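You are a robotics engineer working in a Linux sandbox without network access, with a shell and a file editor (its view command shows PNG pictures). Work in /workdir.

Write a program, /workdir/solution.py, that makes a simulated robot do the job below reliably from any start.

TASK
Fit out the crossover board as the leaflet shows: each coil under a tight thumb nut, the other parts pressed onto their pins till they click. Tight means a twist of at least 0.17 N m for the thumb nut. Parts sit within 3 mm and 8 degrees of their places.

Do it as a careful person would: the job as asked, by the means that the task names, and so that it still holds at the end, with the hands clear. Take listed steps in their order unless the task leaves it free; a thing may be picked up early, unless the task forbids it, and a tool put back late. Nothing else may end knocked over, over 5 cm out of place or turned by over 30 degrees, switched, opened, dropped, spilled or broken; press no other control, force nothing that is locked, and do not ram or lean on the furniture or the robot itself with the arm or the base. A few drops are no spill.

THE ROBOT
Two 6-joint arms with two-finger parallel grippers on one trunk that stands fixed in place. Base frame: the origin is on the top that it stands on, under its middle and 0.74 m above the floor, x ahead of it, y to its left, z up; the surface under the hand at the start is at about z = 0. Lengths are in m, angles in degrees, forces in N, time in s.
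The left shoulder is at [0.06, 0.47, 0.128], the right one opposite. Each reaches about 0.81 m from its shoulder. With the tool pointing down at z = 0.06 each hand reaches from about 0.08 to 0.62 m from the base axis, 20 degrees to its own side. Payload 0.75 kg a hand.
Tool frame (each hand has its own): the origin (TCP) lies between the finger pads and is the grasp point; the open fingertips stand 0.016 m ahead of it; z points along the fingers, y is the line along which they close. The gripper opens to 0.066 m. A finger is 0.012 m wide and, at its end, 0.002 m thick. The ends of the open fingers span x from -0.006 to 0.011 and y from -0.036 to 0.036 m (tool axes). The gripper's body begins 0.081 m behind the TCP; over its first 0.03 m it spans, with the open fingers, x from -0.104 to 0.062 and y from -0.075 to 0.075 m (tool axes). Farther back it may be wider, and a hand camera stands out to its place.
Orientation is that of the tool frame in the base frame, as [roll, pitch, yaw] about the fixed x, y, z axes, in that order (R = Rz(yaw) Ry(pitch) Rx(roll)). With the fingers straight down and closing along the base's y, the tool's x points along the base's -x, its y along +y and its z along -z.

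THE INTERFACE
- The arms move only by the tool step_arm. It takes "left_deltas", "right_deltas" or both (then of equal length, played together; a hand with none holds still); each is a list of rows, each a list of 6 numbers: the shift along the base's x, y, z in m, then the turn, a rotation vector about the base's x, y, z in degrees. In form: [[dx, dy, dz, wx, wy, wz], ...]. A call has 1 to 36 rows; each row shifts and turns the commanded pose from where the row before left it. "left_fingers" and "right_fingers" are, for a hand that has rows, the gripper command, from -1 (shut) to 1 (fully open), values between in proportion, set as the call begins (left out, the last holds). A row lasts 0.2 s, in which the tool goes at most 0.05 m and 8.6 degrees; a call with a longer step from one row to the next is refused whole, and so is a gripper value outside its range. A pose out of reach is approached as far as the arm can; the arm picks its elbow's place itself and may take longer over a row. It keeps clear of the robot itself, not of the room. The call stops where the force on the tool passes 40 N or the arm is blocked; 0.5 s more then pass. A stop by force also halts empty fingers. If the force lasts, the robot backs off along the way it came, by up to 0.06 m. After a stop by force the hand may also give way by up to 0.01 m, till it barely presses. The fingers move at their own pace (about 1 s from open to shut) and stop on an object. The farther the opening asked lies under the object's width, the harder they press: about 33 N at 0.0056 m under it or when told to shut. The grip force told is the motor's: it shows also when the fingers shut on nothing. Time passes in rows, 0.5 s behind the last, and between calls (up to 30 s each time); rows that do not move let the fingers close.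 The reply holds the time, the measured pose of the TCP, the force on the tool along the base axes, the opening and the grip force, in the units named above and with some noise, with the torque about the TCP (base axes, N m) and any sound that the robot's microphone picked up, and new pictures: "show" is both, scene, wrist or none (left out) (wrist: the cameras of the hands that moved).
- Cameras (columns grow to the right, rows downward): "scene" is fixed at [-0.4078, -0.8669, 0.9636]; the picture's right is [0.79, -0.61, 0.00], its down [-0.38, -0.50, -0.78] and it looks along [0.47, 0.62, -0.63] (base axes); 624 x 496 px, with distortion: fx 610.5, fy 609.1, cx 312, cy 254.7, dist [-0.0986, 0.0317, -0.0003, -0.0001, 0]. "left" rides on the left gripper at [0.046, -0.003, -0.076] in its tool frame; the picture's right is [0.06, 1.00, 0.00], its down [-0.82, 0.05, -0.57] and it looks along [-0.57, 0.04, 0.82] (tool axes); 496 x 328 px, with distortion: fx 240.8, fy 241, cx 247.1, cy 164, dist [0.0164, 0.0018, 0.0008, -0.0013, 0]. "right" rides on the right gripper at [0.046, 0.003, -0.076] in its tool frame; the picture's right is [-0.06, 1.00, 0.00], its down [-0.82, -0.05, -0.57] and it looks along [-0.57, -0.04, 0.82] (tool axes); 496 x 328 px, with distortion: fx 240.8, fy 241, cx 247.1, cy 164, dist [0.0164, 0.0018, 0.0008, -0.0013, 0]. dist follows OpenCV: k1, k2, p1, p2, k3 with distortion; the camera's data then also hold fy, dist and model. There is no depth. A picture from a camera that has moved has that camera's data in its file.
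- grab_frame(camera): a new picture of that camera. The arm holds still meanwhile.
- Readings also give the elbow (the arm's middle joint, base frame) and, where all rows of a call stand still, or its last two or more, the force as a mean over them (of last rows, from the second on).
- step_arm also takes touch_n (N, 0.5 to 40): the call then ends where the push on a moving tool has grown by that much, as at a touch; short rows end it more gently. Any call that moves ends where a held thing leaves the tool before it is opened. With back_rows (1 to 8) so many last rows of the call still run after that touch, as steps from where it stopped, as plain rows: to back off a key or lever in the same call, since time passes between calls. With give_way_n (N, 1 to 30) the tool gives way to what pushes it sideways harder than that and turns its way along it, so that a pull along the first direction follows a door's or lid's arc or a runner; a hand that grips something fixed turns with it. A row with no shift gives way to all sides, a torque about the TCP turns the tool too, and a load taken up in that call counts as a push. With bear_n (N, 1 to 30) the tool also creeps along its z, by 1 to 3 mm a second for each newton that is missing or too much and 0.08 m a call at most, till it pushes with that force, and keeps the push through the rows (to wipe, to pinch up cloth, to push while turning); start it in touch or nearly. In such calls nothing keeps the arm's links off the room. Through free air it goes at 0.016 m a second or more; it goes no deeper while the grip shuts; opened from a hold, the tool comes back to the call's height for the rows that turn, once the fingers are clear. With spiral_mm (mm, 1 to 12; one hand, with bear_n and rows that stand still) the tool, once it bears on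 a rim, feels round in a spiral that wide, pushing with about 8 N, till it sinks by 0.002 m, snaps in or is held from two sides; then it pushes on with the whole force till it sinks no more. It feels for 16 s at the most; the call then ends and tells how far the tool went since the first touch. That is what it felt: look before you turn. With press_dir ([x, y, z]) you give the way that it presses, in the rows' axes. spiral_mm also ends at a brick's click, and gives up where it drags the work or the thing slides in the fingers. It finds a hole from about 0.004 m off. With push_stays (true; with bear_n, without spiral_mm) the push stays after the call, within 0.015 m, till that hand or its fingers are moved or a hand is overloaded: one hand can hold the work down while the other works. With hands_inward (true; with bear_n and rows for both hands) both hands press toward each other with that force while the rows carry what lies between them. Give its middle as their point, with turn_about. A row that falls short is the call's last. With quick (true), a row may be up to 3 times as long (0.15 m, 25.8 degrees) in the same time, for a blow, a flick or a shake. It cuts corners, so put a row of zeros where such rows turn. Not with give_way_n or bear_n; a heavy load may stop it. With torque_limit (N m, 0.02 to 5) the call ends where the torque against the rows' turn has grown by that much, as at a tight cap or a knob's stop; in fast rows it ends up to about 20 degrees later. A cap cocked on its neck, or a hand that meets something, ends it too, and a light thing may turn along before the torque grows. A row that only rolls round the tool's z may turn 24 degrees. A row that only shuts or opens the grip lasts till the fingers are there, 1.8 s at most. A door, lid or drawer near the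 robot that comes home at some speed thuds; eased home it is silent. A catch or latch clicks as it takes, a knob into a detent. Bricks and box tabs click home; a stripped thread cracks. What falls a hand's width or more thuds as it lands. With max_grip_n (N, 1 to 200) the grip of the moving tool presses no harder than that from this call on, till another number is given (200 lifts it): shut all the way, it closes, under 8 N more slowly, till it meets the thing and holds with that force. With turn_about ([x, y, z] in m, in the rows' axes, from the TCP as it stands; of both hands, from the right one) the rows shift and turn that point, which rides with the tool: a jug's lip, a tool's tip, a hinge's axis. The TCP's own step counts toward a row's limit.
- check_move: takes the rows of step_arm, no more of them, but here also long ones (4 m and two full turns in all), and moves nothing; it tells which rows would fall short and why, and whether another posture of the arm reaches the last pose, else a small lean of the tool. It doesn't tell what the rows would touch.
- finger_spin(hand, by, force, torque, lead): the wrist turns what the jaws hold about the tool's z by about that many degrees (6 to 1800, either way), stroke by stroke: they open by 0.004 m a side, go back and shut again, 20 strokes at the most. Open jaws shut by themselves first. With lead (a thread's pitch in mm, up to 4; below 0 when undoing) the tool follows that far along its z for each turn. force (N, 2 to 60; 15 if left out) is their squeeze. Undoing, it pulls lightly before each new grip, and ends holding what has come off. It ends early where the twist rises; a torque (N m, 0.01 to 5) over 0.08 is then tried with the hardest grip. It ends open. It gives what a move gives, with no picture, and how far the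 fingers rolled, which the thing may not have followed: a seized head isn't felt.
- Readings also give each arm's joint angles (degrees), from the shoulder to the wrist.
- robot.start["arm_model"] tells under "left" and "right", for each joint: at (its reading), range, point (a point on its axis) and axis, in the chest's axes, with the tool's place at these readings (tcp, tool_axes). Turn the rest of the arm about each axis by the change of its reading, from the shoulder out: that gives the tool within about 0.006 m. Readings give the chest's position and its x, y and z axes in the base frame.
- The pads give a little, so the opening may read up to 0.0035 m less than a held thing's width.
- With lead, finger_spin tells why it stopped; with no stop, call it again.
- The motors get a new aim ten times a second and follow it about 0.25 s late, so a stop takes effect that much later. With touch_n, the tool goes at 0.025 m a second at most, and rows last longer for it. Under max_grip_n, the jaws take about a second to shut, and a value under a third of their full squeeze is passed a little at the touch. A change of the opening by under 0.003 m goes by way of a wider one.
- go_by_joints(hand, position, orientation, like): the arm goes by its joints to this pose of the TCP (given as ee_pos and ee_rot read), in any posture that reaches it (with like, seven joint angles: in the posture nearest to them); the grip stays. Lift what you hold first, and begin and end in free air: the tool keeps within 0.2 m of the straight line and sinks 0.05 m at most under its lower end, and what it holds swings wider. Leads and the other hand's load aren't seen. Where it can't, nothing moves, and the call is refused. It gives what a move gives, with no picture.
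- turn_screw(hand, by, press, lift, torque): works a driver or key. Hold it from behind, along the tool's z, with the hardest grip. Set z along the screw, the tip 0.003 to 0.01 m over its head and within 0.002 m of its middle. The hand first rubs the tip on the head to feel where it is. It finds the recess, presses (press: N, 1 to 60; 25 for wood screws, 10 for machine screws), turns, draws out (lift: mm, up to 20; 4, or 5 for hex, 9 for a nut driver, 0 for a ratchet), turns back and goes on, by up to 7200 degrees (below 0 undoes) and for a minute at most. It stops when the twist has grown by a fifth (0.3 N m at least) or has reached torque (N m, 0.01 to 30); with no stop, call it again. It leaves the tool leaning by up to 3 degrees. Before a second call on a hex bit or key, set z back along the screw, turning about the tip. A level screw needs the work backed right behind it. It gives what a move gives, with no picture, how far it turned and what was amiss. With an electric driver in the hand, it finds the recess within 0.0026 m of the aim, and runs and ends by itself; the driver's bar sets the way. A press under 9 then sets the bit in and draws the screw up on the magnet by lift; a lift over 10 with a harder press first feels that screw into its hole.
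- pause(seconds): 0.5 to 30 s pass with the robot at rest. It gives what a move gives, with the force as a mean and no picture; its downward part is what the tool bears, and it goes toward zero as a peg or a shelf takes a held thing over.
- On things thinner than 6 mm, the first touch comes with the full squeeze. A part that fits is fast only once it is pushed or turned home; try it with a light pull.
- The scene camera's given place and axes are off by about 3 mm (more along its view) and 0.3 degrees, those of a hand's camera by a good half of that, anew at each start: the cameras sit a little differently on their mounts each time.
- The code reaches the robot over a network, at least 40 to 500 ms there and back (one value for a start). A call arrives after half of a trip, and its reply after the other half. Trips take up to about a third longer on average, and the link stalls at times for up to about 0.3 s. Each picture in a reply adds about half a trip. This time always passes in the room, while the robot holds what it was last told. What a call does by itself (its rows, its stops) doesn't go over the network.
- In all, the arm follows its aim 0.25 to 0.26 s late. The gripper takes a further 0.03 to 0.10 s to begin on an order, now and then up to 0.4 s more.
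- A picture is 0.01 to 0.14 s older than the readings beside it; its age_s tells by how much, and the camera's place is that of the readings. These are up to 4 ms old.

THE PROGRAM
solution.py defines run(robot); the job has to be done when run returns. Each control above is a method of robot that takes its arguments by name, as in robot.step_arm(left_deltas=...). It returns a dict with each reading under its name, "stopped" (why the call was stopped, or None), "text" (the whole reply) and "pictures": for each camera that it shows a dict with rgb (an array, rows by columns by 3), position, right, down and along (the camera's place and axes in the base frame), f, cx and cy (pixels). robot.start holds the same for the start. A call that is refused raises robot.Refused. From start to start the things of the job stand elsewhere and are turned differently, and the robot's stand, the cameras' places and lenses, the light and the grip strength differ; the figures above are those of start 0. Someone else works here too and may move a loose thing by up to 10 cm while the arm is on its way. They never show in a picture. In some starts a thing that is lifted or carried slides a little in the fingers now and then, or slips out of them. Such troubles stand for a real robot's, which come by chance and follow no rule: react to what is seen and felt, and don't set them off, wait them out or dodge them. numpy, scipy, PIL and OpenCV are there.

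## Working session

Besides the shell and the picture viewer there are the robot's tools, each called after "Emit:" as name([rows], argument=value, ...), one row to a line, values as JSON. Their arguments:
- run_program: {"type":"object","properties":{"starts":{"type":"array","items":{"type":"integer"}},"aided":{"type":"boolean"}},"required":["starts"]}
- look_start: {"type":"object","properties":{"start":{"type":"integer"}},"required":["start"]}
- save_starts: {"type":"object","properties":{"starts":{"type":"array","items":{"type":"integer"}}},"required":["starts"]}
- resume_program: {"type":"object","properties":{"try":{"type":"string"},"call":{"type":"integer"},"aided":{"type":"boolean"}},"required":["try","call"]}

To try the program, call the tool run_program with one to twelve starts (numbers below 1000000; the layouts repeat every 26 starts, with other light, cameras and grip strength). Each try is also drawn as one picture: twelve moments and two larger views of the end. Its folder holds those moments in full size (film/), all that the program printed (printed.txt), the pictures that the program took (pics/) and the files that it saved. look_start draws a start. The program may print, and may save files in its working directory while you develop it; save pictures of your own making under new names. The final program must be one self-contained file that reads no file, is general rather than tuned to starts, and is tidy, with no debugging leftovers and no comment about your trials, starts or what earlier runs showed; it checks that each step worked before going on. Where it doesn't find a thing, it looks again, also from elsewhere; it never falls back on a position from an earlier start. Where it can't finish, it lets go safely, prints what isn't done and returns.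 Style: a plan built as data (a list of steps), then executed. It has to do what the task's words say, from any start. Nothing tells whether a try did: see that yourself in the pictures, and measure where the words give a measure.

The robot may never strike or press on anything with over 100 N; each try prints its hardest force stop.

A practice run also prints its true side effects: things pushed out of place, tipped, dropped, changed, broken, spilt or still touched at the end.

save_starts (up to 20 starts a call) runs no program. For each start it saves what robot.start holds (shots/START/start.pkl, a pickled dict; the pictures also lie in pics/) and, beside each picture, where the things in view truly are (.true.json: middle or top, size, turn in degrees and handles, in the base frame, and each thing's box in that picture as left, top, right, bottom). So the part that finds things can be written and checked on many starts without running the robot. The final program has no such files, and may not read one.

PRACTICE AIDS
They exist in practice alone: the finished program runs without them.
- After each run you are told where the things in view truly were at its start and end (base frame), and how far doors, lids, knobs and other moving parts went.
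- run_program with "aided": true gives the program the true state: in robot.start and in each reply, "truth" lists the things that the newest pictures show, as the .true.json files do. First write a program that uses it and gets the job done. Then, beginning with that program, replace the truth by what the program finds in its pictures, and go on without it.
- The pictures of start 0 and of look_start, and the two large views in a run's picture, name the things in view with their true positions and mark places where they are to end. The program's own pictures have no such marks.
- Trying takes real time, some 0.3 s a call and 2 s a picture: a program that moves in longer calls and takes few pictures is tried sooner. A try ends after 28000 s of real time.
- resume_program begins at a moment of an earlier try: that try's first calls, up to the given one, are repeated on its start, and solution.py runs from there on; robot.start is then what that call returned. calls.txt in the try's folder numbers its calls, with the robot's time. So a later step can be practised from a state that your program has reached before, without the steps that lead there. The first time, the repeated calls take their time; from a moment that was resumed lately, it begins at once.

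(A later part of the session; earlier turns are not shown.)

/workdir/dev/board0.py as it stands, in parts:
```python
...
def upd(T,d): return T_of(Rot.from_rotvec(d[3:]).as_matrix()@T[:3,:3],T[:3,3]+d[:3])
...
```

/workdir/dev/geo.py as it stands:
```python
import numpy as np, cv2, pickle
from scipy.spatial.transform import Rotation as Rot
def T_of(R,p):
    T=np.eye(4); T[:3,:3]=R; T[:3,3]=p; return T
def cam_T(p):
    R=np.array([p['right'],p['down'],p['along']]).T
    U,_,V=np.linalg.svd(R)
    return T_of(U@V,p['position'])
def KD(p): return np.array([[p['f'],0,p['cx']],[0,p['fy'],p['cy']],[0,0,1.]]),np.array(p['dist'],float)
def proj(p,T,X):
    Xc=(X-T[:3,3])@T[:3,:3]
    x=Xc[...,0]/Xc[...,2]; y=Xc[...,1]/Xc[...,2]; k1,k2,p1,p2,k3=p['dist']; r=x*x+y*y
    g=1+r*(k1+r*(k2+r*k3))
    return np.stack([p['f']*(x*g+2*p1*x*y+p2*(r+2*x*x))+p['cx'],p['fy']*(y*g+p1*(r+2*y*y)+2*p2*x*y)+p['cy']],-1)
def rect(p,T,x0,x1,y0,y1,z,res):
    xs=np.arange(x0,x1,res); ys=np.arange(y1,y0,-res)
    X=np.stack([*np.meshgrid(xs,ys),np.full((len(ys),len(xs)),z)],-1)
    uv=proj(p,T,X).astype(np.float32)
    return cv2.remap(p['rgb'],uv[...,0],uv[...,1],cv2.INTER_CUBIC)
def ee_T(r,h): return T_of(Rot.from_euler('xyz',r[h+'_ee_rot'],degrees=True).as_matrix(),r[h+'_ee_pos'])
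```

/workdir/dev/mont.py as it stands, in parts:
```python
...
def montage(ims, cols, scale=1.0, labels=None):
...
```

View /workdir/v/b.png

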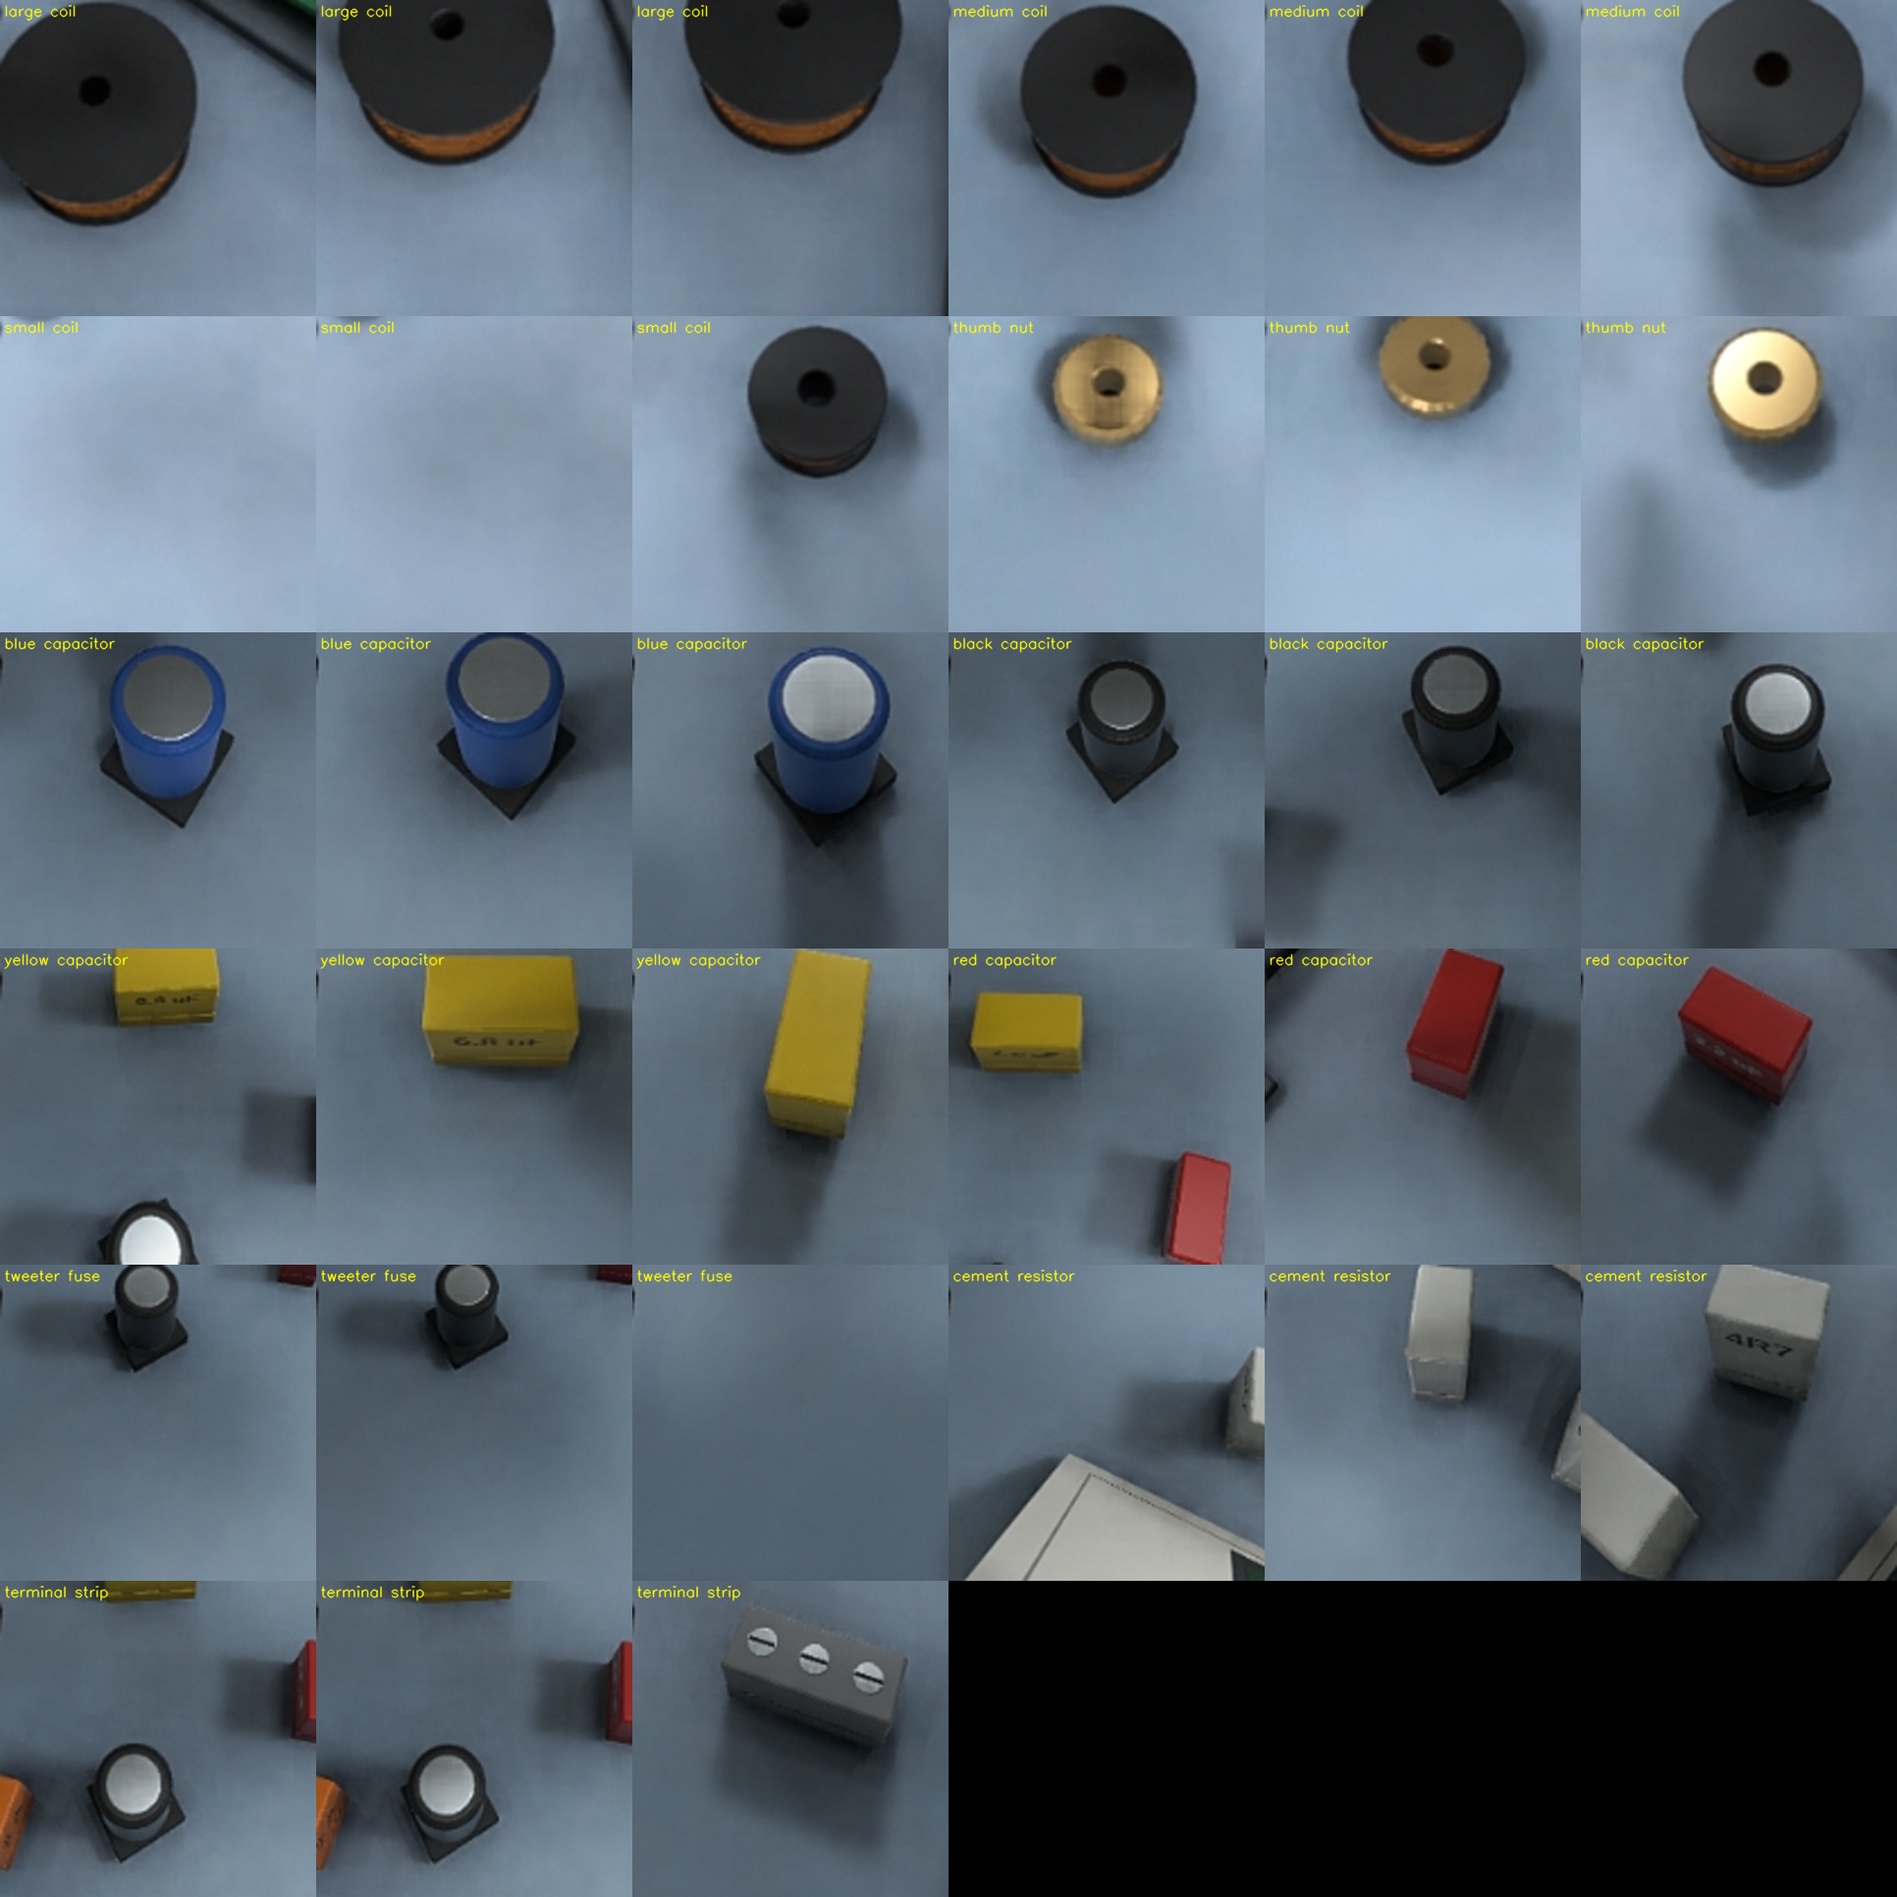

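```bash
cd /workdir; cat > dev/fing.py <<'E'
import sys; sys.path.insert(0,'dev')
from geo import *
from scipy.optimize import least_squares
from scipy.ndimage import map_coordinates
np.set_printoptions(suppress=True,linewidth=170,precision=2)
L=pickle.load(open('runs/006_start0/log.pkl','rb'))
# nominal mounts
S=[pickle.load(open(f'shots/{s}/start.pkl','rb')) for s in range(28)]
NOM={}
for h in ('left','right'):
    Ms=[np.linalg.inv(ee_T(d,h))@cam_T(d['pictures'][h]) for d in S]
    Ms2=[np.linalg.inv(ee_T(e['r'],h))@cam_T(e['r']['pictures'][h]) for e in pickle.load(open('runs/005_start0/log.pkl','rb')) if e['h']==h and e['r']['pictures']]
    for MM in (Ms,Ms2):
        print(h,np.mean([m[:3,3] for m in MM],0)*1000,np.std([m[:3,3] for m in MM],0)*1000,Rot.from_matrix([m[:3,:3] for m in MM]).mean().as_euler('xyz',degrees=True),np.degrees((Rot.from_matrix([m[:3,:3] for m in MM])*Rot.from_matrix(MM[0][:3,:3]).inv()).as_rotvec().std(0)))
    NOM[h]=T_of(Rot.from_matrix([m[:3,:3] for m in Ms]).mean().as_matrix(),np.mean([m[:3,3] for m in Ms],0))
p=S[0]['pictures']['right']; T=NOM['right']
def tri(obs,sg):
    f=lambda X:np.concatenate([proj(p,T,X+[0,sg*w/2,0])-(np.array(uv)+0.5)/1.6+0.5 for w,uv in obs])
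    s=least_squares(f,[0,0,-0.02]); return s.x*1000,s.fun
print('A',tri([(0.0659,(254,183)),(0.036,(312,180)),(0.0162,(352,177))],-1))
print('B',tri([(0.0659,(264,216)),(0.036,(320,213)),(0.0162,(357,211))],-1))
print('A',tri([(0.0659,(521,166)),(0.036,(459,169)),(0.0162,(419,171))],1))
print('B',tri([(0.0659,(514,203)),(0.036,(457,206)),(0.0162,(418,207))],1))
print('win tip',tri([(0.0659,(230,242)),(0.036,(295,239)),(0.0162,(341,237))],-1))
print('win knee',tri([(0.0659,(55,365)),(0.036,(177,359)),(0.0162,(260,356))],-1))
print('win knee',tri([(0.0659,(708,335)),(0.036,(577,341)),(0.0162,(490,345))],1))
print('ridge knee',tri([(0.0659,(715,247)),(0.036,(578,255)),(0.0162,(488,260))],1))
print('knuckle top',tri([(0.036,(630,240)),(0.0162,(517,246)),(0.0,(421,251))],1))
print('knuckle low',tri([(0.036,(712,418)),(0.0162,(571,423)),(0.0,(446,427))],1))
print('knuckle far',tri([(0.0162,(725,226)),(0.0,(628,232))],1))
pickle.dump(NOM,open('dev/nom.pkl','wb'))
E
python3 dev/fing.py
```

```text
left [ 46.51  -2.78 -75.84] [0.3  0.31 0.2 ] [-35.1    0.    86.59] [0.05 0.06 0.06]
left [ 46.48  -2.53 -75.9 ] [0.25 0.25 0.17] [-35.11   0.02  86.69] [0.04 0.05 0.03]
right [ 46.51   2.81 -75.13] [0.45 0.38 0.3 ] [-35.11   0.    93.44] [0.05 0.06 0.05]
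right [ 46.6    2.95 -75.33] [0.32 0.26 0.11] [-35.12  -0.    93.54] [0.05 0.04 0.02]
A (array([ 9.03, -2.4 , 16.43]), array([-0.15, -0.08,  0.35, -0.22, -0.2 ,  0.3 ]))
B (array([-0.26, -2.12, 16.15]), array([ 0.03, -0.02, -0.07,  0.01,  0.04,  0.02]))
A (array([10.04, -1.75, 15.39]), array([-0.08, -0.31,  0.16,  0.06, -0.08,  0.26]))
B (array([-0.02, -2.11, 15.66]), array([ 0.14, -0.28, -0.4 , -0.19,  0.26,  0.47]))
win tip (array([ 2.83, -4.01, -1.8 ]), array([-0.26,  0.23,  0.68, -0.03, -0.42, -0.2 ]))
win knee (array([ 11.69,  -7.58, -43.47]), array([-0.21,  0.18,  0.57,  0.16, -0.35, -0.33]))
win knee (array([ 11.75,   3.9 , -43.31]), array([ 0.31,  0.62, -0.75, -0.11,  0.44, -0.53]))
ridge knee (array([ 21.04,   3.77, -39.02]), array([ 0.25,  0.69, -0.57, -0.14,  0.32, -0.57]))
knuckle top (array([ 27.72,   4.03, -46.7 ]), array([ 0.6 ,  0.16, -1.36,  0.03,  0.75, -0.2 ]))
knuckle low (array([ 21.28,   5.05, -59.49]), array([ 1.39,  0.6 , -3.23, -0.2 ,  1.81, -0.42]))
knuckle far (array([ 28.13,  22.04, -45.91]), array([ 0.02,  0.32, -0.02, -0.33]))
```

```bash
cd /workdir; cat > dev/fing2.py <<'E'
import sys; sys.path.insert(0,'dev')
from geo import *
from board0 import upd
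from scipy.optimize import least_squares
from scipy.ndimage import map_coordinates
np.set_printoptions(suppress=True,linewidth=170,precision=2)
NOM=pickle.load(open('dev/nom.pkl','rb'))
L=pickle.load(open('runs/006_start0/log.pkl','rb'))
views=[]
for s in range(28):
    d=pickle.load(open(f'shots/{s}/start.pkl','rb'))
    for k,h in enumerate(('left','right')): views.append((2*s+k,h,d[h+'_grip_width'],d['pictures'][h]))
for e in L:
    if 'fing' in e['tag'] and e['r'][e['h']+'_grip_width']>0.01: views.append((int(e['h']=='right'),e['h'],e['r'][e['h']+'_grip_width'],e['r']['pictures'][e['h']]))
# A (x,y,z), B(x,y,z), outer end (x,y) at z=-20, inner end (x,y) at z=-30
g0=np.array([9.5,0.3,16, -0.1,0.0,16, 19,22, -13,0.0])
def segs(g,w):
    A,B,C,D=g[0:3],g[3:6],np.r_[g[6:8],-20],np.r_[g[8:10],-30]
    P=[];Tn=[];sg=[]
    for s in (-1,1):
        for a,b,n,lo,hi,o in ((A,C,14,0.08,0.75 if w>0.03 else 0.6,1),(A,B,5,0.25,0.75,-1),(B,D,16,0.08,1.0,-1)):
            t=np.linspace(lo,hi,n)[:,None]
            P.append(((a+t*(b-a))/1000+[0,w/2,0])*[1,s,1]); Tn.append(np.tile((b-a)*[1,s,1]/np.linalg.norm(b-a),(n,1))); sg+=[o*s]*n
    return np.vstack(P),np.vstack(Tn),np.array(sg)
def meas(p,T,g,w,rng):
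    P,Tn,sg=segs(g,w); uv=proj(p,T,P); t=proj(p,T,P+Tn*1e-4)-uv; n=np.c_[t[:,1],-t[:,0]]*sg[:,None]; n/=np.linalg.norm(n,axis=1)[:,None]
    G=cv2.GaussianBlur(p['rgb'].astype(np.float32).mean(2),(0,0),0.7)
    s=np.arange(-rng,rng+.01,0.25); q=uv[:,None]+s[None,:,None]*n[:,None]
    f=lambda d:map_coordinates(G,[q[...,1]+d*n[:,None,1],q[...,0]+d*n[:,None,0]],order=1,mode='nearest')
    e=f(0.75)-f(-0.75); e=e*(f(-2.5)<70); j=e.argmax(1); i=np.arange(len(P))
    return uv+s[j][:,None]*n,n,(e[i,j]>12)&(j>0)&(j<len(s)-1)&(uv[:,1]<322)&(uv[:,0]>4)&(uv[:,0]<491)
cams=np.zeros((56,6)); g=g0.copy()
def TT(h,c): return upd(NOM[h],np.r_[c[:3]/1000,np.radians(c[3:])])
# first guess for the outer edge from two openings
for it,rng in enumerate((22,16,12,8,5,3,2,2)):
    Ms=[meas(p,TT(h,cams[k]),g,w,rng) for k,h,w,p in views]
    def r1(vi,g,c):
        k,h,w,p=views[vi]; q,n,ok=Ms[vi]; return (((proj(p,TT(h,c),segs(g,w)[0])-q)*n).sum(1))[ok]
    for inner in range(3):
        N=10+56*6; H=np.zeros((N,N)); b=np.zeros(N); allr=[]
        for vi,(k,h,w,p) in enumerate(views):
            r=r1(vi,g,cams[k]); allr.append(r)
            J=np.stack([(r1(vi,g+np.eye(10)[a]*1e-3,cams[k])-r)/1e-3 for a in range(10)]+[(r1(vi,g,cams[k]+np.eye(6)[a]*1e-3)-r)/1e-3 for a in range(6)],1)
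            wt=1/(1+(r/(rng/5))**2)/0.4**2; idx=np.r_[0:10,10+6*k:16+6*k]
            H[np.ix_(idx,idx)]+=J.T@(J*wt[:,None]); b[idx]+=J.T@(wt*r)
        pr=np.r_[[1/10**2]*10,np.tile([1/2.**2]*3+[1/0.15**2]*3,56)]
        d=-np.linalg.solve(H+np.diag(pr),b+pr*np.r_[g-g0,cams.ravel()]); g=g+d[:10]; cams+=d[10:].reshape(56,6)
    print(it,g,np.median(abs(np.concatenate(allr))).round(3),len(np.concatenate(allr)))
for k,h in enumerate(('left','right')):
    c=cams[k::2]; cc=c[:,:3]@NOM[h][:3,:3]
    print(h,'mean',c.mean(0),'std',c.std(0),'cam-axes std',cc.std(0)); print('  s0',cc[0],'s26',cc[26])
k,h,w,p=views[-3]; im=cv2.resize(p['rgb'][:,:,::-1],None,fx=2,fy=2)
for u in proj(p,TT(h,cams[k]),segs(g,w)[0]): cv2.circle(im,tuple((u*2+0.5).astype(int)),2,(0,0,255),-1)
cv2.imwrite('v/a.png',im); pickle.dump((g,cams),open('dev/fing.pkl','wb'))
E
python3 dev/fing2.py
```

```text
0 [  9.1   -0.05  17.97  -1.13  -0.11  17.82  14.95  23.77 -18.26   4.24] 0.227 4683
1 [  8.81   0.25  18.04  -1.04  -0.16  16.84  16.01  18.22 -18.07   4.6 ] 0.138 4671
2 [  8.79   0.25  17.99  -1.    -0.19  16.73  15.81  19.07 -18.01   4.57] 0.108 4649
3 [  8.84   0.24  17.83  -0.99  -0.18  16.69  15.8   19.05 -18.03   4.58] 0.07 4617
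4 [  8.83   0.23  17.78  -0.98  -0.18  16.61  15.82  18.9  -18.02   4.58] 0.041 4595
5 [  8.82   0.26  17.8   -0.98  -0.18  16.63  15.82  18.88 -18.     4.58] 0.035 4562
6 [  8.79   0.28  17.87  -0.99  -0.17  16.64  15.85  18.77 -18.     4.57] 0.025 4551
7 [  8.78   0.29  17.88  -0.98  -0.18  16.65  15.84  18.84 -17.99   4.57] 0.024 4548
left mean [-0.1  -0.33  0.3  -0.12  0.01 -0.06] std [1.33 0.97 1.79 0.06 0.07 0.1 ] cam-axes std [0.97 1.06 1.96]
  s0 [ 0.15  1.34 -3.51] s26 [-1.57 -1.01  0.85]
right mean [ 0.11  0.36 -0.3   0.05 -0.01  0.04] std [1.5  1.24 1.73 0.07 0.04 0.09] cam-axes std [1.23 0.99 2.07]
  s0 [2.42 0.19 0.99] s26 [ 0.28 -0.69 -2.53]
```

```bash
mkdir -p /workdir/src; cd /workdir; cat > src/a_base.py <<'E'
"""Fits out the crossover board: coils, thumb nuts, then the plug-in parts, in the leaflet's order.

Each arm first calibrates itself on the board's white print. Parts are found by fitting their
shapes to the edges in the hand cameras' pictures, on the table and again in the hand, and are
seated by feel. Poses are 4 x 4 matrices in the base frame, lengths are in m and angles in radians.
"""
from dataclasses import dataclass, field
from itertools import product

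import cv2
import numpy as np
from scipy.optimize import least_squares
from scipy.spatial.transform import Rotation

MM = 0.001
DEG = np.pi / 180
UP = np.array([0.0, 0.0, 1.0])
inv = np.linalg.inv
norm = np.linalg.norm


# ---------------------------------------------------------------- geometry

def pose(position=(0, 0, 0), turn=(0, 0, 0)):
    """The pose with this position and rotation vector."""
    matrix = np.eye(4)
    matrix[:3, :3] = cv2.Rodrigues(np.asarray(turn, float))[0]
    matrix[:3, 3] = position
    return matrix


def standing(x, y, z, yaw):
    return pose((x, y, z), (0, 0, yaw))


def moved(frame, shift=(0, 0, 0), turn=(0, 0, 0)):
    """The frame shifted, and turned about its own origin, in the outer axes."""
    result = pose(turn=turn) @ frame
    result[:3, 3] = frame[:3, 3] + shift
    return result


def raised(frame, height):
    return moved(frame, height * UP)


def difference(goal, frame):
    """The shift and the turn that take the frame to the goal, as six numbers."""
    turn = Rotation.from_matrix(goal[:3, :3] @ frame[:3, :3].T).as_rotvec()
    return np.r_[goal[:3, 3] - frame[:3, 3], turn]


def transform(frame, points):
    return np.asarray(points) @ frame[:3, :3].T + frame[:3, 3]


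def yaw_of(frame):
    return np.arctan2(frame[1, 0], frame[0, 0])


def wrapped(angle, period=2 * np.pi):
    return (angle + period / 2) % period - period / 2


def unit(vectors):
    return vectors / np.maximum(norm(vectors, axis=-1, keepdims=True), 1e-12)


def pointing_down(position, heading, lean=0.0):
    """A tool pose with the fingers down and the camera looking toward the heading.

    A positive lean swings the fingertips toward the heading.
    """
    return pose(position, (0, 0, heading)) @ pose(turn=(0, np.pi - lean, 0))


def heading_of(tool):
    return np.arctan2(-tool[0, 1], tool[1, 1])


def fit_pose(residuals, start, spread, scale, rounds=3):
    """Robust Gauss-Newton on a small parameter vector whose prior is zero, with this spread.

    Returns the parameters and their covariance.
    """
    values = np.array(start, float)
    for _ in range(rounds):
        errors = residuals(values)
        slopes = np.stack([(residuals(values + step) - errors) / 1e-5 for step in np.eye(len(values)) * 1e-5], 1)
        weights = 1 / (1 + (errors / scale) ** 2)
        information = slopes.T @ (slopes * weights[:, None]) + np.diag(1 / spread ** 2)
        values -= np.linalg.solve(information, slopes.T @ (weights * errors) + values / spread ** 2)
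    return values, inv(information)


# ---------------------------------------------------------------- pictures

# One finger in the tool frame (mm), its y counted from the pad: three straight edges, and two
# convex pieces that cover its outline.
FINGER_EDGES = np.array([[(8.78, 0.29, 17.88), (15.84, 18.84, -20.0)],
                         [(8.78, 0.29, 17.88), (-0.98, -0.18, 16.65)],
                         [(-0.98, -0.18, 16.65), (-17.99, 4.57, -30.0)]]) * MM
FINGER_PIECES = [np.array(piece) * MM for piece in (
    [(8.8, 0.3, 17.9), (-1, -0.2, 16.6), (-33, 8.6, -71), (21.2, 33, -49), (21, 3.8, -39), (-20, 30, -71)],
    [(28.3, 3.5, -46), (28.3, 24, -45.5), (27, 34, -50), (-33, 8.6, -71), (-30, 45, -71), (28, 45, -71),
     (21, 4, -60)])]


def on_finger(points, side, opening):
    return (points + (0, opening / 2, 0)) * (1, side, 1)


class View:
    """A picture with its lens and the best known pose of its camera."""

    def __init__(self, picture):
        self.rgb = np.asarray(picture["rgb"], np.float32)
        self.smooth = cv2.GaussianBlur(self.rgb, (0, 0), 0.7)
        self.lens = np.array([[picture["f"], 0, picture["cx"]], [0, picture["fy"], picture["cy"]], [0, 0, 1.0]])
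        self.distortion = np.array(picture["dist"], float)
        axes = np.array([picture["right"], picture["down"], picture["along"]]).T
        self.told = pose(picture["position"], Rotation.from_matrix(axes).as_rotvec())
        self.camera = self.told
        self.free = np.ones(self.rgb.shape[:2], np.uint8)
        self.tool = None
        self.opening = None

    def project(self, points, camera=None):
        """Pixels of the points; those outside the lens's field land far outside the picture."""
        camera = self.camera if camera is None else camera
        local = (np.asarray(points) - camera[:3, 3]) @ camera[:3, :3]
        depth = np.maximum(local[..., 2], 1e-3)
        x, y = local[..., 0] / depth, local[..., 1] / depth
        k1, k2, p1, p2, k3 = self.distortion
        r = np.minimum(x * x + y * y, 2.0)
        gain = 1 + r * (k1 + r * (k2 + r * k3))
        u = x * gain + 2 * p1 * np.clip(x * y, -1, 1) + p2 * (r + 2 * np.minimum(x * x, 2))
        v = y * gain + 2 * p2 * np.clip(x * y, -1, 1) + p1 * (r + 2 * np.minimum(y * y, 2))
        return np.stack([u, v], -1) * self.lens.diagonal()[:2] + self.lens[:2, 2]

    def on_plane(self, pixels, height):
        """Where the rays through these pixels meet the level plane at this height."""
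        flat = cv2.undistortPoints(np.reshape(pixels, (-1, 1, 2)).astype(float), self.lens, self.distortion)[:, 0]
        rays = np.c_[flat, np.ones(len(flat))] @ self.camera[:3, :3].T
        return self.camera[:3, 3] + rays * ((height - self.camera[2, 3]) / np.minimum(rays[:, 2:], -1e-3))

    def sample(self, image, pixels):
        """The image's values at the pixels, zero outside it."""
        flat = np.clip(np.reshape(pixels, (-1, 2)), -9, 9999).astype(np.float32)
        padded = np.zeros((-(-max(len(flat), 1) // 512) * 512, 2), np.float32)
        padded[:len(flat)] = flat
        values = cv2.remap(image, padded.reshape(-1, 512, 2), None, cv2.INTER_LINEAR)
        return values.reshape(len(padded), -1)[:len(flat)].reshape(np.shape(pixels)[:-1] + image.shape[2:])

    def sees(self, pixels):
        return self.sample(self.free, pixels) > 0

    def normals(self, points, tangents, camera=None):
        """Pixels of points on an edge, and the edge's unit normals in the picture."""
        pixels = self.project(points, camera)
        along = unit(self.project(points + 1e-4 * tangents, camera) - pixels)
        return pixels, np.stack([along[..., 1], -along[..., 0]], -1)

    def mask_fingers(self, mount):
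        self.free[:] = 1
        for side, piece in product((-1, 1), FINGER_PIECES):
            pixels = self.project(on_finger(piece, side, self.opening), mount)
            cv2.fillConvexPoly(self.free, cv2.convexHull(np.round(pixels).astype(np.int32)), 0)
        self.free = cv2.erode(self.free, np.ones((7, 7), np.uint8), borderValue=0)


def peaks(strength, offsets):
    """For each row of strengths: the offset of its highest peak, the peak's index, and whether it is one."""
    rows = np.arange(len(strength))
    best = np.clip(strength.argmax(1), 1, len(offsets) - 2)
    before, at, after = strength[rows, best - 1], strength[rows, best], strength[rows, best + 1]
    fraction = 0.5 * (before - after) / np.minimum(before - 2 * at + after, -1e-6)
    return offsets[best] + np.clip(fraction, -1, 1) * (offsets[1] - offsets[0]), best, (at >= before) & (at >= after)


def find_mount(views, told_mount):
    """The camera's true pose on the gripper, from the open fingers' edges in several pictures."""
    view = views[0]
    grey = np.mean([v.smooth.mean(2) for v in views], 0).astype(np.float32)
    points, tangents = [], []
    for side, ((start, end), count, low, high, outward) in product((-1, 1), zip(
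            FINGER_EDGES, (14, 5, 16), (0.08, 0.25, 0.08), (0.7, 0.75, 0.9), (1, -1, -1))):
        points.append(on_finger(start + np.linspace(low, high, count)[:, None] * (end - start), side, view.opening))
        tangents.append(np.tile(unit(end - start) * (1, side, 1) * outward * side, (count, 1)))
    points, tangents = np.vstack(points), np.vstack(tangents)
    change = np.zeros(6)
    for reach in (22, 14, 8, 4, 2):
        pixels, normals = view.normals(points, tangents, moved(told_mount, change[:3], change[3:]))
        offsets = np.arange(-reach, reach + 0.1, 0.25)
        line = pixels[:, None] + offsets[:, None] * normals[:, None]
        outside, inside = (view.sample(grey, line + d * normals[:, None]) for d in (0.75, -0.75))
        offset, _, good = peaks((outside - inside) * (inside > 0), offsets)
        found = pixels + offset[:, None] * normals
        change, _ = fit_pose(
            lambda c: ((view.project(points, moved(told_mount, c[:3], c[3:])) - found) * normals).sum(1)[good],
            change, np.array([5 * MM] * 3 + [0.3 * DEG] * 3), reach / 5)
    return moved(told_mount, change[:3], change[3:])
E
cat > src/b_board.py <<'E'


# ---------------------------------------------------------------- the board

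BOARD_SIZE = np.array([0.300, 0.170])
BOARD_TOP = 0.022
# The white outlines, in mm from the board's middle: x, y and a radius or a length and a width.
PRINT = {"L1": (-108, 42, 28.1), "L2": (-32, 42, 22.05), "L3": (32, 42, 17.05),
         "R1": (80, 42, 25.2, 16.15), "R2": (124, 42, 25.2, 16.15),
         "C1": (-115, -20, 31.25, 31.15), "C2": (-62, -20, 25.15, 25.15), "C3": (-5, -20, 37.1, 21.15),
         "C4": (52, -20, 29.15, 17.15), "F1": (110, -20, 23.2, 16.15),
         "IN": (-75, -66, 41.15, 19.3), "OUT": (75, -66, 41.15, 19.3)}


def print_lines(step=2.0):
    """Points along the white outlines and their tangents, in the board's frame."""
    points, tangents = [], []
    for x, y, *size in PRINT.values():
        if len(size) == 1:
            angles = np.arange(0, 2 * np.pi, step / size[0])
            points.append((x, y) + size[0] * np.c_[np.cos(angles), np.sin(angles)])
            tangents.append(np.c_[-np.sin(angles), np.cos(angles)])
            continue
        for across in np.array([(1, 0), (0, 1), (-1, 0), (0, -1)]):
            along = across[::-1]
            half = abs(along @ size) / 2 - 2
            run = np.linspace(-half, half, int(2 * half / step) + 1)
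            points.append((x, y) + across * size / 2 + run[:, None] * along)
            tangents.append(np.tile(along, (len(run), 1)))
    return np.pad(np.vstack(points) * MM, ((0, 0), (0, 1))), np.pad(np.vstack(tangents), ((0, 0), (0, 1)))


PRINT_POINTS, PRINT_TANGENTS = print_lines()


def search_board(view, guess, reach, yaws, cell):
    """The board's pose within a reach and some yaws of the guess, by its green face and its white print."""
    red, green, blue = np.moveaxis(view.smooth, 2, 0)
    is_green = np.clip(((green - np.maximum(red, blue)) / (green + 10) - 0.08) * 12, -1, 1) * view.free
    lines = np.minimum(cv2.morphologyEx(view.smooth.min(2), cv2.MORPH_TOPHAT, np.ones((7, 7), np.uint8)), 40) / 40
    lines = (lines - cv2.GaussianBlur(lines, (0, 0), 4)) * view.free
    margin, steps = round(0.016 / cell), round(reach / cell)
    half = np.round(BOARD_SIZE / 2 / cell).astype(int) + margin
    face = -np.ones(2 * half[::-1] + 1, np.float32)
    face[margin:-margin, margin:-margin] = 1
    drawn = np.zeros_like(face)
    spots = np.round(PRINT_POINTS[:, :2] / cell).astype(int) + half
    drawn[spots[:, 1], spots[:, 0]] = 1
    drawn = cv2.GaussianBlur(drawn, (0, 0), 1.0)
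    xs, ys = (np.arange(-n - steps, n + steps + 1) * cell for n in half)
    grid = np.stack([*np.meshgrid(xs, ys), np.zeros((len(ys), len(xs)))], -1)
    best = (-np.inf, None)
    for yaw in yaws:
        frame = guess @ standing(0, 0, 0, yaw)
        pixels = view.project(transform(frame, grid))
        score = (cv2.matchTemplate(view.sample(is_green, pixels), face / face.size, cv2.TM_CCORR)
                 + cv2.matchTemplate(view.sample(lines, pixels), drawn / drawn.sum(), cv2.TM_CCORR))
        _, top, _, (column, row) = cv2.minMaxLoc(score)
        if top > best[0]:
            best = (top, frame @ pose(((column - steps) * cell, (row - steps) * cell, 0)))
    return best[1]


def fit_print(view, board, spread, hidden=None, reaches=(5, 4, 3, 2, 1.5)):
    """The camera's pose that lays the board's print on the picture's white lines.

    Returns that pose, how many points of the print agree with it, and its covariance.
    """
    points = transform(board, PRINT_POINTS)
    tangents = PRINT_TANGENTS @ board[:3, :3].T
    shown = view.sees(view.project(points)) if hidden is None else view.sees(view.project(points)) & ~hidden(points)
    points, tangents = points[shown], tangents[shown]
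    white = np.ascontiguousarray(view.smooth.min(2))
    change, agreeing, covariance = np.zeros(6), 0, np.diag(spread ** 2)
    for reach in reaches if len(points) else ():
        pixels, normals = view.normals(points, tangents, moved(view.camera, change[:3], change[3:]))
        offsets = np.arange(-reach, reach + 0.1, 0.5)
        line = pixels[:, None] + offsets[:, None] * normals[:, None]
        left, middle, right = (view.sample(white, line + d * normals[:, None]) for d in (-3, 0, 3))
        offset, best, good = peaks((2 * middle - left - right) * (np.minimum(left, right) > 0), offsets)
        good &= (middle - np.maximum(left, right))[np.arange(len(best)), best] > 15
        found = pixels + offset[:, None] * normals

        def errors(c):
            return ((view.project(points, moved(view.camera, c[:3], c[3:])) - found) * normals).sum(1)[good]

        change, covariance = fit_pose(errors, change, spread, reach / 4)
        agreeing = int((abs(errors(change)) < 0.5).sum())
    return moved(view.camera, change[:3], change[3:]), agreeing, covariance
E
cat > src/c_arm.py <<'E'


# ---------------------------------------------------------------- the arms

FULL_OPENING = 0.066
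STILL = [0.0] * 6
TOOL_AXES = np.array([[0, 0, 1, 0], [0, 1, 0, 0], [-1, 0, 0, 0], [0, 0, 0, 1.0]])


class Arm:
    """One arm: its kinematics, the errors of its readings, and its motions between true poses.

    Its angles are the waist's azimuth, the dips of the upper arm and of the forearm against it,
    and the wrist's roll, pitch and roll.
    """

    def __init__(self, robot, side):
        self.robot, self.side, self.reply = robot, side, robot.start
        model = robot.start["arm_model"][side]
        points = np.array(model["point"])
        self.shoulder = points[1] + robot.start["chest position"]
        self.upper, self.fore = norm(points[3] - points[1]), norm(points[5] - points[3])
        self.hand = norm(model["tcp"] - points[5])
        self.ranges = np.array(model["range"])[[0, 1, 3, 4, 5, 6]] * DEG
        self.zeros = np.array([0, *(np.array(model["at"])[[1, 3]] * DEG - self.angles(self.reading())[1:3]), 0, 0, 0])
        self.offsets = np.zeros(6)
        self.told_mount = self.mount = inv(self.reading()) @ View(robot.start["pictures"][side]).told
        self.drift = np.zeros(6)

    # Kinematics.

    def forward(self, angles):
        frame = pose(self.shoulder, (0, 0, angles[0])) @ pose(turn=(0, angles[1], 0))
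        frame = frame @ pose((self.upper, 0, 0), (0, angles[2], 0)) @ pose((self.fore, 0, 0), (angles[3], 0, 0))
        return frame @ pose(turn=(0, angles[4], 0)) @ pose((self.hand, 0, 0), (angles[5], 0, 0)) @ TOOL_AXES

    def wrist(self, tool):
        return tool[:3, 3] - self.hand * tool[:3, 2] - self.shoulder

    def angles(self, tool):
        x, y, z = self.wrist(tool)
        span = min(norm((x, y, z)), self.upper + self.fore - 1e-6)
        bend = np.arccos((span ** 2 - self.upper ** 2 - self.fore ** 2) / (2 * self.upper * self.fore))
        dip = -np.arctan2(z, np.hypot(x, y)) - np.arcsin(self.fore * np.sin(bend) / span)
        azimuth = np.arctan2(y, x)
        rest = (pose(turn=(0, 0, azimuth)) @ pose(turn=(0, dip + bend, 0))).T @ tool @ TOOL_AXES.T
        return np.array([azimuth, dip, bend, np.arctan2(rest[1, 0], -rest[2, 0]),
                         np.arccos(np.clip(rest[0, 0], -1, 1)), np.arctan2(rest[0, 1], rest[0, 2])])

    def slack(self, tool):
        """How far the pose is within reach, in m; a degree to a joint's end counts as a mm."""
        angles = self.angles(tool) - self.offsets + self.zeros
        joints = min((angles - self.ranges[:, 0]).min(), (self.ranges[:, 1] - angles).min()) / DEG - 3
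        return min(joints * MM, self.upper + self.fore - 3 * MM - norm(self.wrist(tool)))

    def reading(self):
        turn = Rotation.from_euler("xyz", self.reply[self.side + "_ee_rot"], degrees=True).as_rotvec()
        return pose(self.reply[self.side + "_ee_pos"], turn)

    def corrected(self, reading):
        return self.forward(self.angles(reading) + self.offsets)

    def tool(self):
        """The tool's true pose."""
        return self.corrected(self.reading())

    def opening(self):
        return self.reply[self.side + "_grip_width"]

    # Calls.

    def step(self, rows, opening=None, **options):
        """Plays rows of shifts and turns; with an opening, the fingers go there."""
        rows = [[*map(float, row[:3]), *map(float, np.degrees(row[3:]))] for row in rows]
        if opening is not None:
            options[self.side + "_fingers"] = float(np.clip(2 * opening / FULL_OPENING - 1, -1, 1))
        self.reply = self.robot.step_arm(**{self.side + "_deltas": rows}, **options)
        return self.reply

    def rows_through(self, path, pace):
        """Rows from the present pose through true poses, none longer than the pace or 8 degrees."""
        rows, last = [], self.reading()
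        for tool in path:
            goal = self.forward(self.angles(tool) - self.offsets)
            change = difference(goal, last)
            count = int(max(norm(change[:3]) / pace, norm(change[3:]) / (8 * DEG))) + 1
            rows += [change / count] * count
            last = goal
        return rows

    def follow(self, path, pace=0.04, **options):
        """Moves through true poses. Returns False if something stopped it."""
        rows = self.rows_through(path, pace) + [STILL]
        for first in range(0, len(rows), 36):
            if self.step(rows[first:first + 36], **options)["stopped"]:
                return False
        return True

    def settle(self, goal, within=1.5 * MM, tries=3):
        """Works off what the joints' friction has left between the tool and a goal close by."""
        for _ in range(tries):
            error = difference(goal, self.tool())
            if norm(error[:2]) < within and abs(error[2]) < 1.5 * within and norm(error[3:]) < 1.2 * DEG:
                return
            self.follow([goal], pace=0.01)

    def look(self):
        """A picture from the hand, with the camera's pose as well as it is known."""
        self.reply = self.robot.grab_frame(camera=self.side)
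        view = View(self.reply["pictures"][self.side])
        view.opening = self.opening()
        self.place_view(view)
        return view

    def place_view(self, view):
        view.tool = self.corrected(view.told @ inv(self.told_mount))
        view.camera = view.tool @ self.mount
        view.mask_fingers(self.mount)


def calibrate(arms, sightings, board):
    """Fits the arms' joint offsets and the board's pose to the cameras' poses as seen from the board."""
    spread = np.array([0.7, 0.7, 0.7, 3, 2, 5] * len(arms)) * DEG
    read = [arm.angles(view.told @ inv(arm.told_mount)) for arm, view, _ in sightings]

    def errors(values):
        frame = standing(*values[:2], BOARD_TOP, values[2])
        offsets = dict(zip(arms, values[3:].reshape(-1, 6)))
        misses = [difference(frame @ seen, arm.forward(angles + offsets[arm]) @ arm.mount)
                  for (arm, _, seen), angles in zip(sightings, read)]
        return np.r_[np.ravel(np.array(misses) / ([0.6 * MM] * 3 + [0.15 * DEG] * 3)), values[3:] / spread]

    start = np.r_[board[:2, 3], yaw_of(board), np.ravel([arm.offsets for arm in arms])]
    fit = least_squares(errors, start, loss="soft_l1", f_scale=2.0, x_scale=0.01)
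    for arm, offsets in zip(arms, fit.x[3:].reshape(-1, 6)):
        arm.offsets = offsets
    return standing(*fit.x[:2], BOARD_TOP, fit.x[2]), np.median(abs(fit.fun))
E
cat > dev/t_board.py <<'E'
import sys,pickle,types,time
exec(open('src/a_base.py').read()+open('src/b_board.py').read()+open('src/c_arm.py').read())
np.set_printoptions(suppress=True,linewidth=170,precision=2)
sys.path.insert(0,'dev'); from mont import montage
from lay import things_of
g,cams=pickle.load(open('dev/fing.pkl','rb'))
ims=[];BO={}
for s in range(26):
    d=pickle.load(open(f'shots/{s}/start.pkl','rb')); rb=types.SimpleNamespace(start=d)
    v=View(d['pictures']['scene']); t=time.time()
    B=search_board(v,standing(0.3,0,BOARD_TOP,-90*DEG),0.2,np.arange(-30,31,3)*DEG,0.003)
    B=search_board(v,B,0.01,np.arange(-3,3.1,1)*DEG,0.002); BO[s]=B
    arms=[Arm(rb,h) for h in('left','right')]
    out=''
    for k,a in enumerate(arms):
        assert abs(a.forward(a.angles(a.reading()))-a.reading()).max()<1e-6
        w=View(d['pictures'][a.side]); w.opening=a.opening(); m=find_mount([w],a.told_mount)
        out+=f' {(m[:3,3]-a.told_mount[:3,3])*1000-cams[2*s+k][:3]}'
    sl=lambda a,n,z:1000*(a.upper+a.fore-norm(a.wrist(pointing_down(transform(B,[PRINT[n][0]*MM,PRINT[n][1]*MM,z]),0))))
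    print(s,(B[:2,3]*1000).round(),round(yaw_of(B)/DEG+90),'R:C1 %d C2 %d IN %d  L:L3 %d L2 %d'%(sl(arms[1],'C1',.05),sl(arms[1],'C2',.04),sl(arms[1],'IN',.04),sl(arms[0],'L3',.055),sl(arms[0],'L2',.06)),out if s<4 else '')
    im=d['pictures']['scene']['rgb'][:,:,::-1].copy(); u=v.project(transform(B,PRINT_POINTS[::2])); c=u.mean(0).astype(int)
    for q in u: im[int(q[1]+.5),int(q[0]+.5)]=(0,0,255)
    ims.append(im[max(c[1]-70,0):c[1]+70,max(c[0]-90,0):c[0]+90])
cv2.imwrite('v/a.png',montage(ims,7,1.2)); pickle.dump(BO,open('dev/boards.pkl','wb'))
print(arms[0].zeros/DEG,(arms[1].angles(arms[1].reading())+arms[1].zeros)/DEG,d['right_joint angles'])
E
python3 dev/t_board.py
```

```text
0 [276. -46.] 0 R:C1 14 C2 65 IN 68  L:L3 -17 L2 36  [-0.06 -0.17 -0.1 ] [-0.34 -0.3   0.2 ]
1 [329.   6.] 0 R:C1 -51 C2 -1 IN 3  L:L3 1 L2 51  [0.65 0.3  0.29] [ 0.08 -0.39  0.33]
2 [324.  -3.] 0 R:C1 -41 C2 8 IN 13  L:L3 -3 L2 47  [-0.24  0.46  0.09] [ 0.31 -0.42  0.04]
3 [323.  -6.] 0 R:C1 -38 C2 11 IN 16  L:L3 -5 L2 45  [-0.15  0.07 -0.19] [ 0.35  0.27 -0.18]
4 [272.  -3.] 0 R:C1 -23 C2 27 IN 28  L:L3 21 L2 74 
5 [326. -11.] 0 R:C1 -35 C2 14 IN 20  L:L3 -10 L2 40 
6 [327.  55.] 0 R:C1 -95 C2 -44 IN -40  L:L3 42 L2 90 
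7 [308. -15.] 0 R:C1 -24 C2 25 IN 29  L:L3 -5 L2 46 
8 [318.  53.] 0 R:C1 -90 C2 -39 IN -36  L:L3 45 L2 94 
9 [321.  -6.] 0 R:C1 -37 C2 12 IN 17  L:L3 -4 L2 46 
10 [320.   3.] 0 R:C1 -45 C2 4 IN 9  L:L3 4 L2 54 
11 [279. -48.] 0 R:C1 15 C2 65 IN 69  L:L3 -20 L2 33 
12 [264.  45.] 0 R:C1 -65 C2 -14 IN -14  L:L3 65 L2 117 
13 [330.  -5.] 0 R:C1 -41 C2 7 IN 13  L:L3 -7 L2 42 
14 [332.  -2.] 0 R:C1 -44 C2 4 IN 10  L:L3 -6 L2 43 
15 [267.  48.] 0 R:C1 -69 C2 -17 IN -18  L:L3 67 L2 118 
16 [315.  -7.] -1 R:C1 -35 C2 14 IN 18  L:L3 -2 L2 48 
17 [320.  54.] 0 R:C1 -91 C2 -41 IN -37  L:L3 45 L2 93 
18 [264. -50.] 0 R:C1 22 C2 73 IN 75  L:L3 -16 L2 37 
19 [261.  48.] 0 R:C1 -68 C2 -16 IN -16  L:L3 69 L2 121 
20 [317.  42.] 0 R:C1 -79 C2 -29 IN -25  L:L3 37 L2 86 
21 [321.   0.] 0 R:C1 -42 C2 6 IN 11  L:L3 1 L2 51 
22 [305.  41.] 0 R:C1 -74 C2 -24 IN -21  L:L3 42 L2 92 
23 [315.   9.] 0 R:C1 -48 C2 1 IN 5  L:L3 11 L2 61 
24 [320. -43.] -1 R:C1 -5 C2 44 IN 49  L:L3 -35 L2 16 
25 [273.  55.] 0 R:C1 -77 C2 -26 IN -26  L:L3 70 L2 120 
[ 0.   78.75 11.26  0.    0.    0.  ] [49.85  4.09 77.36  0.06 99.23 49.55] [49.8, 4.1, 0.0, 77.4, 0.1, 99.2, 49.5]
```

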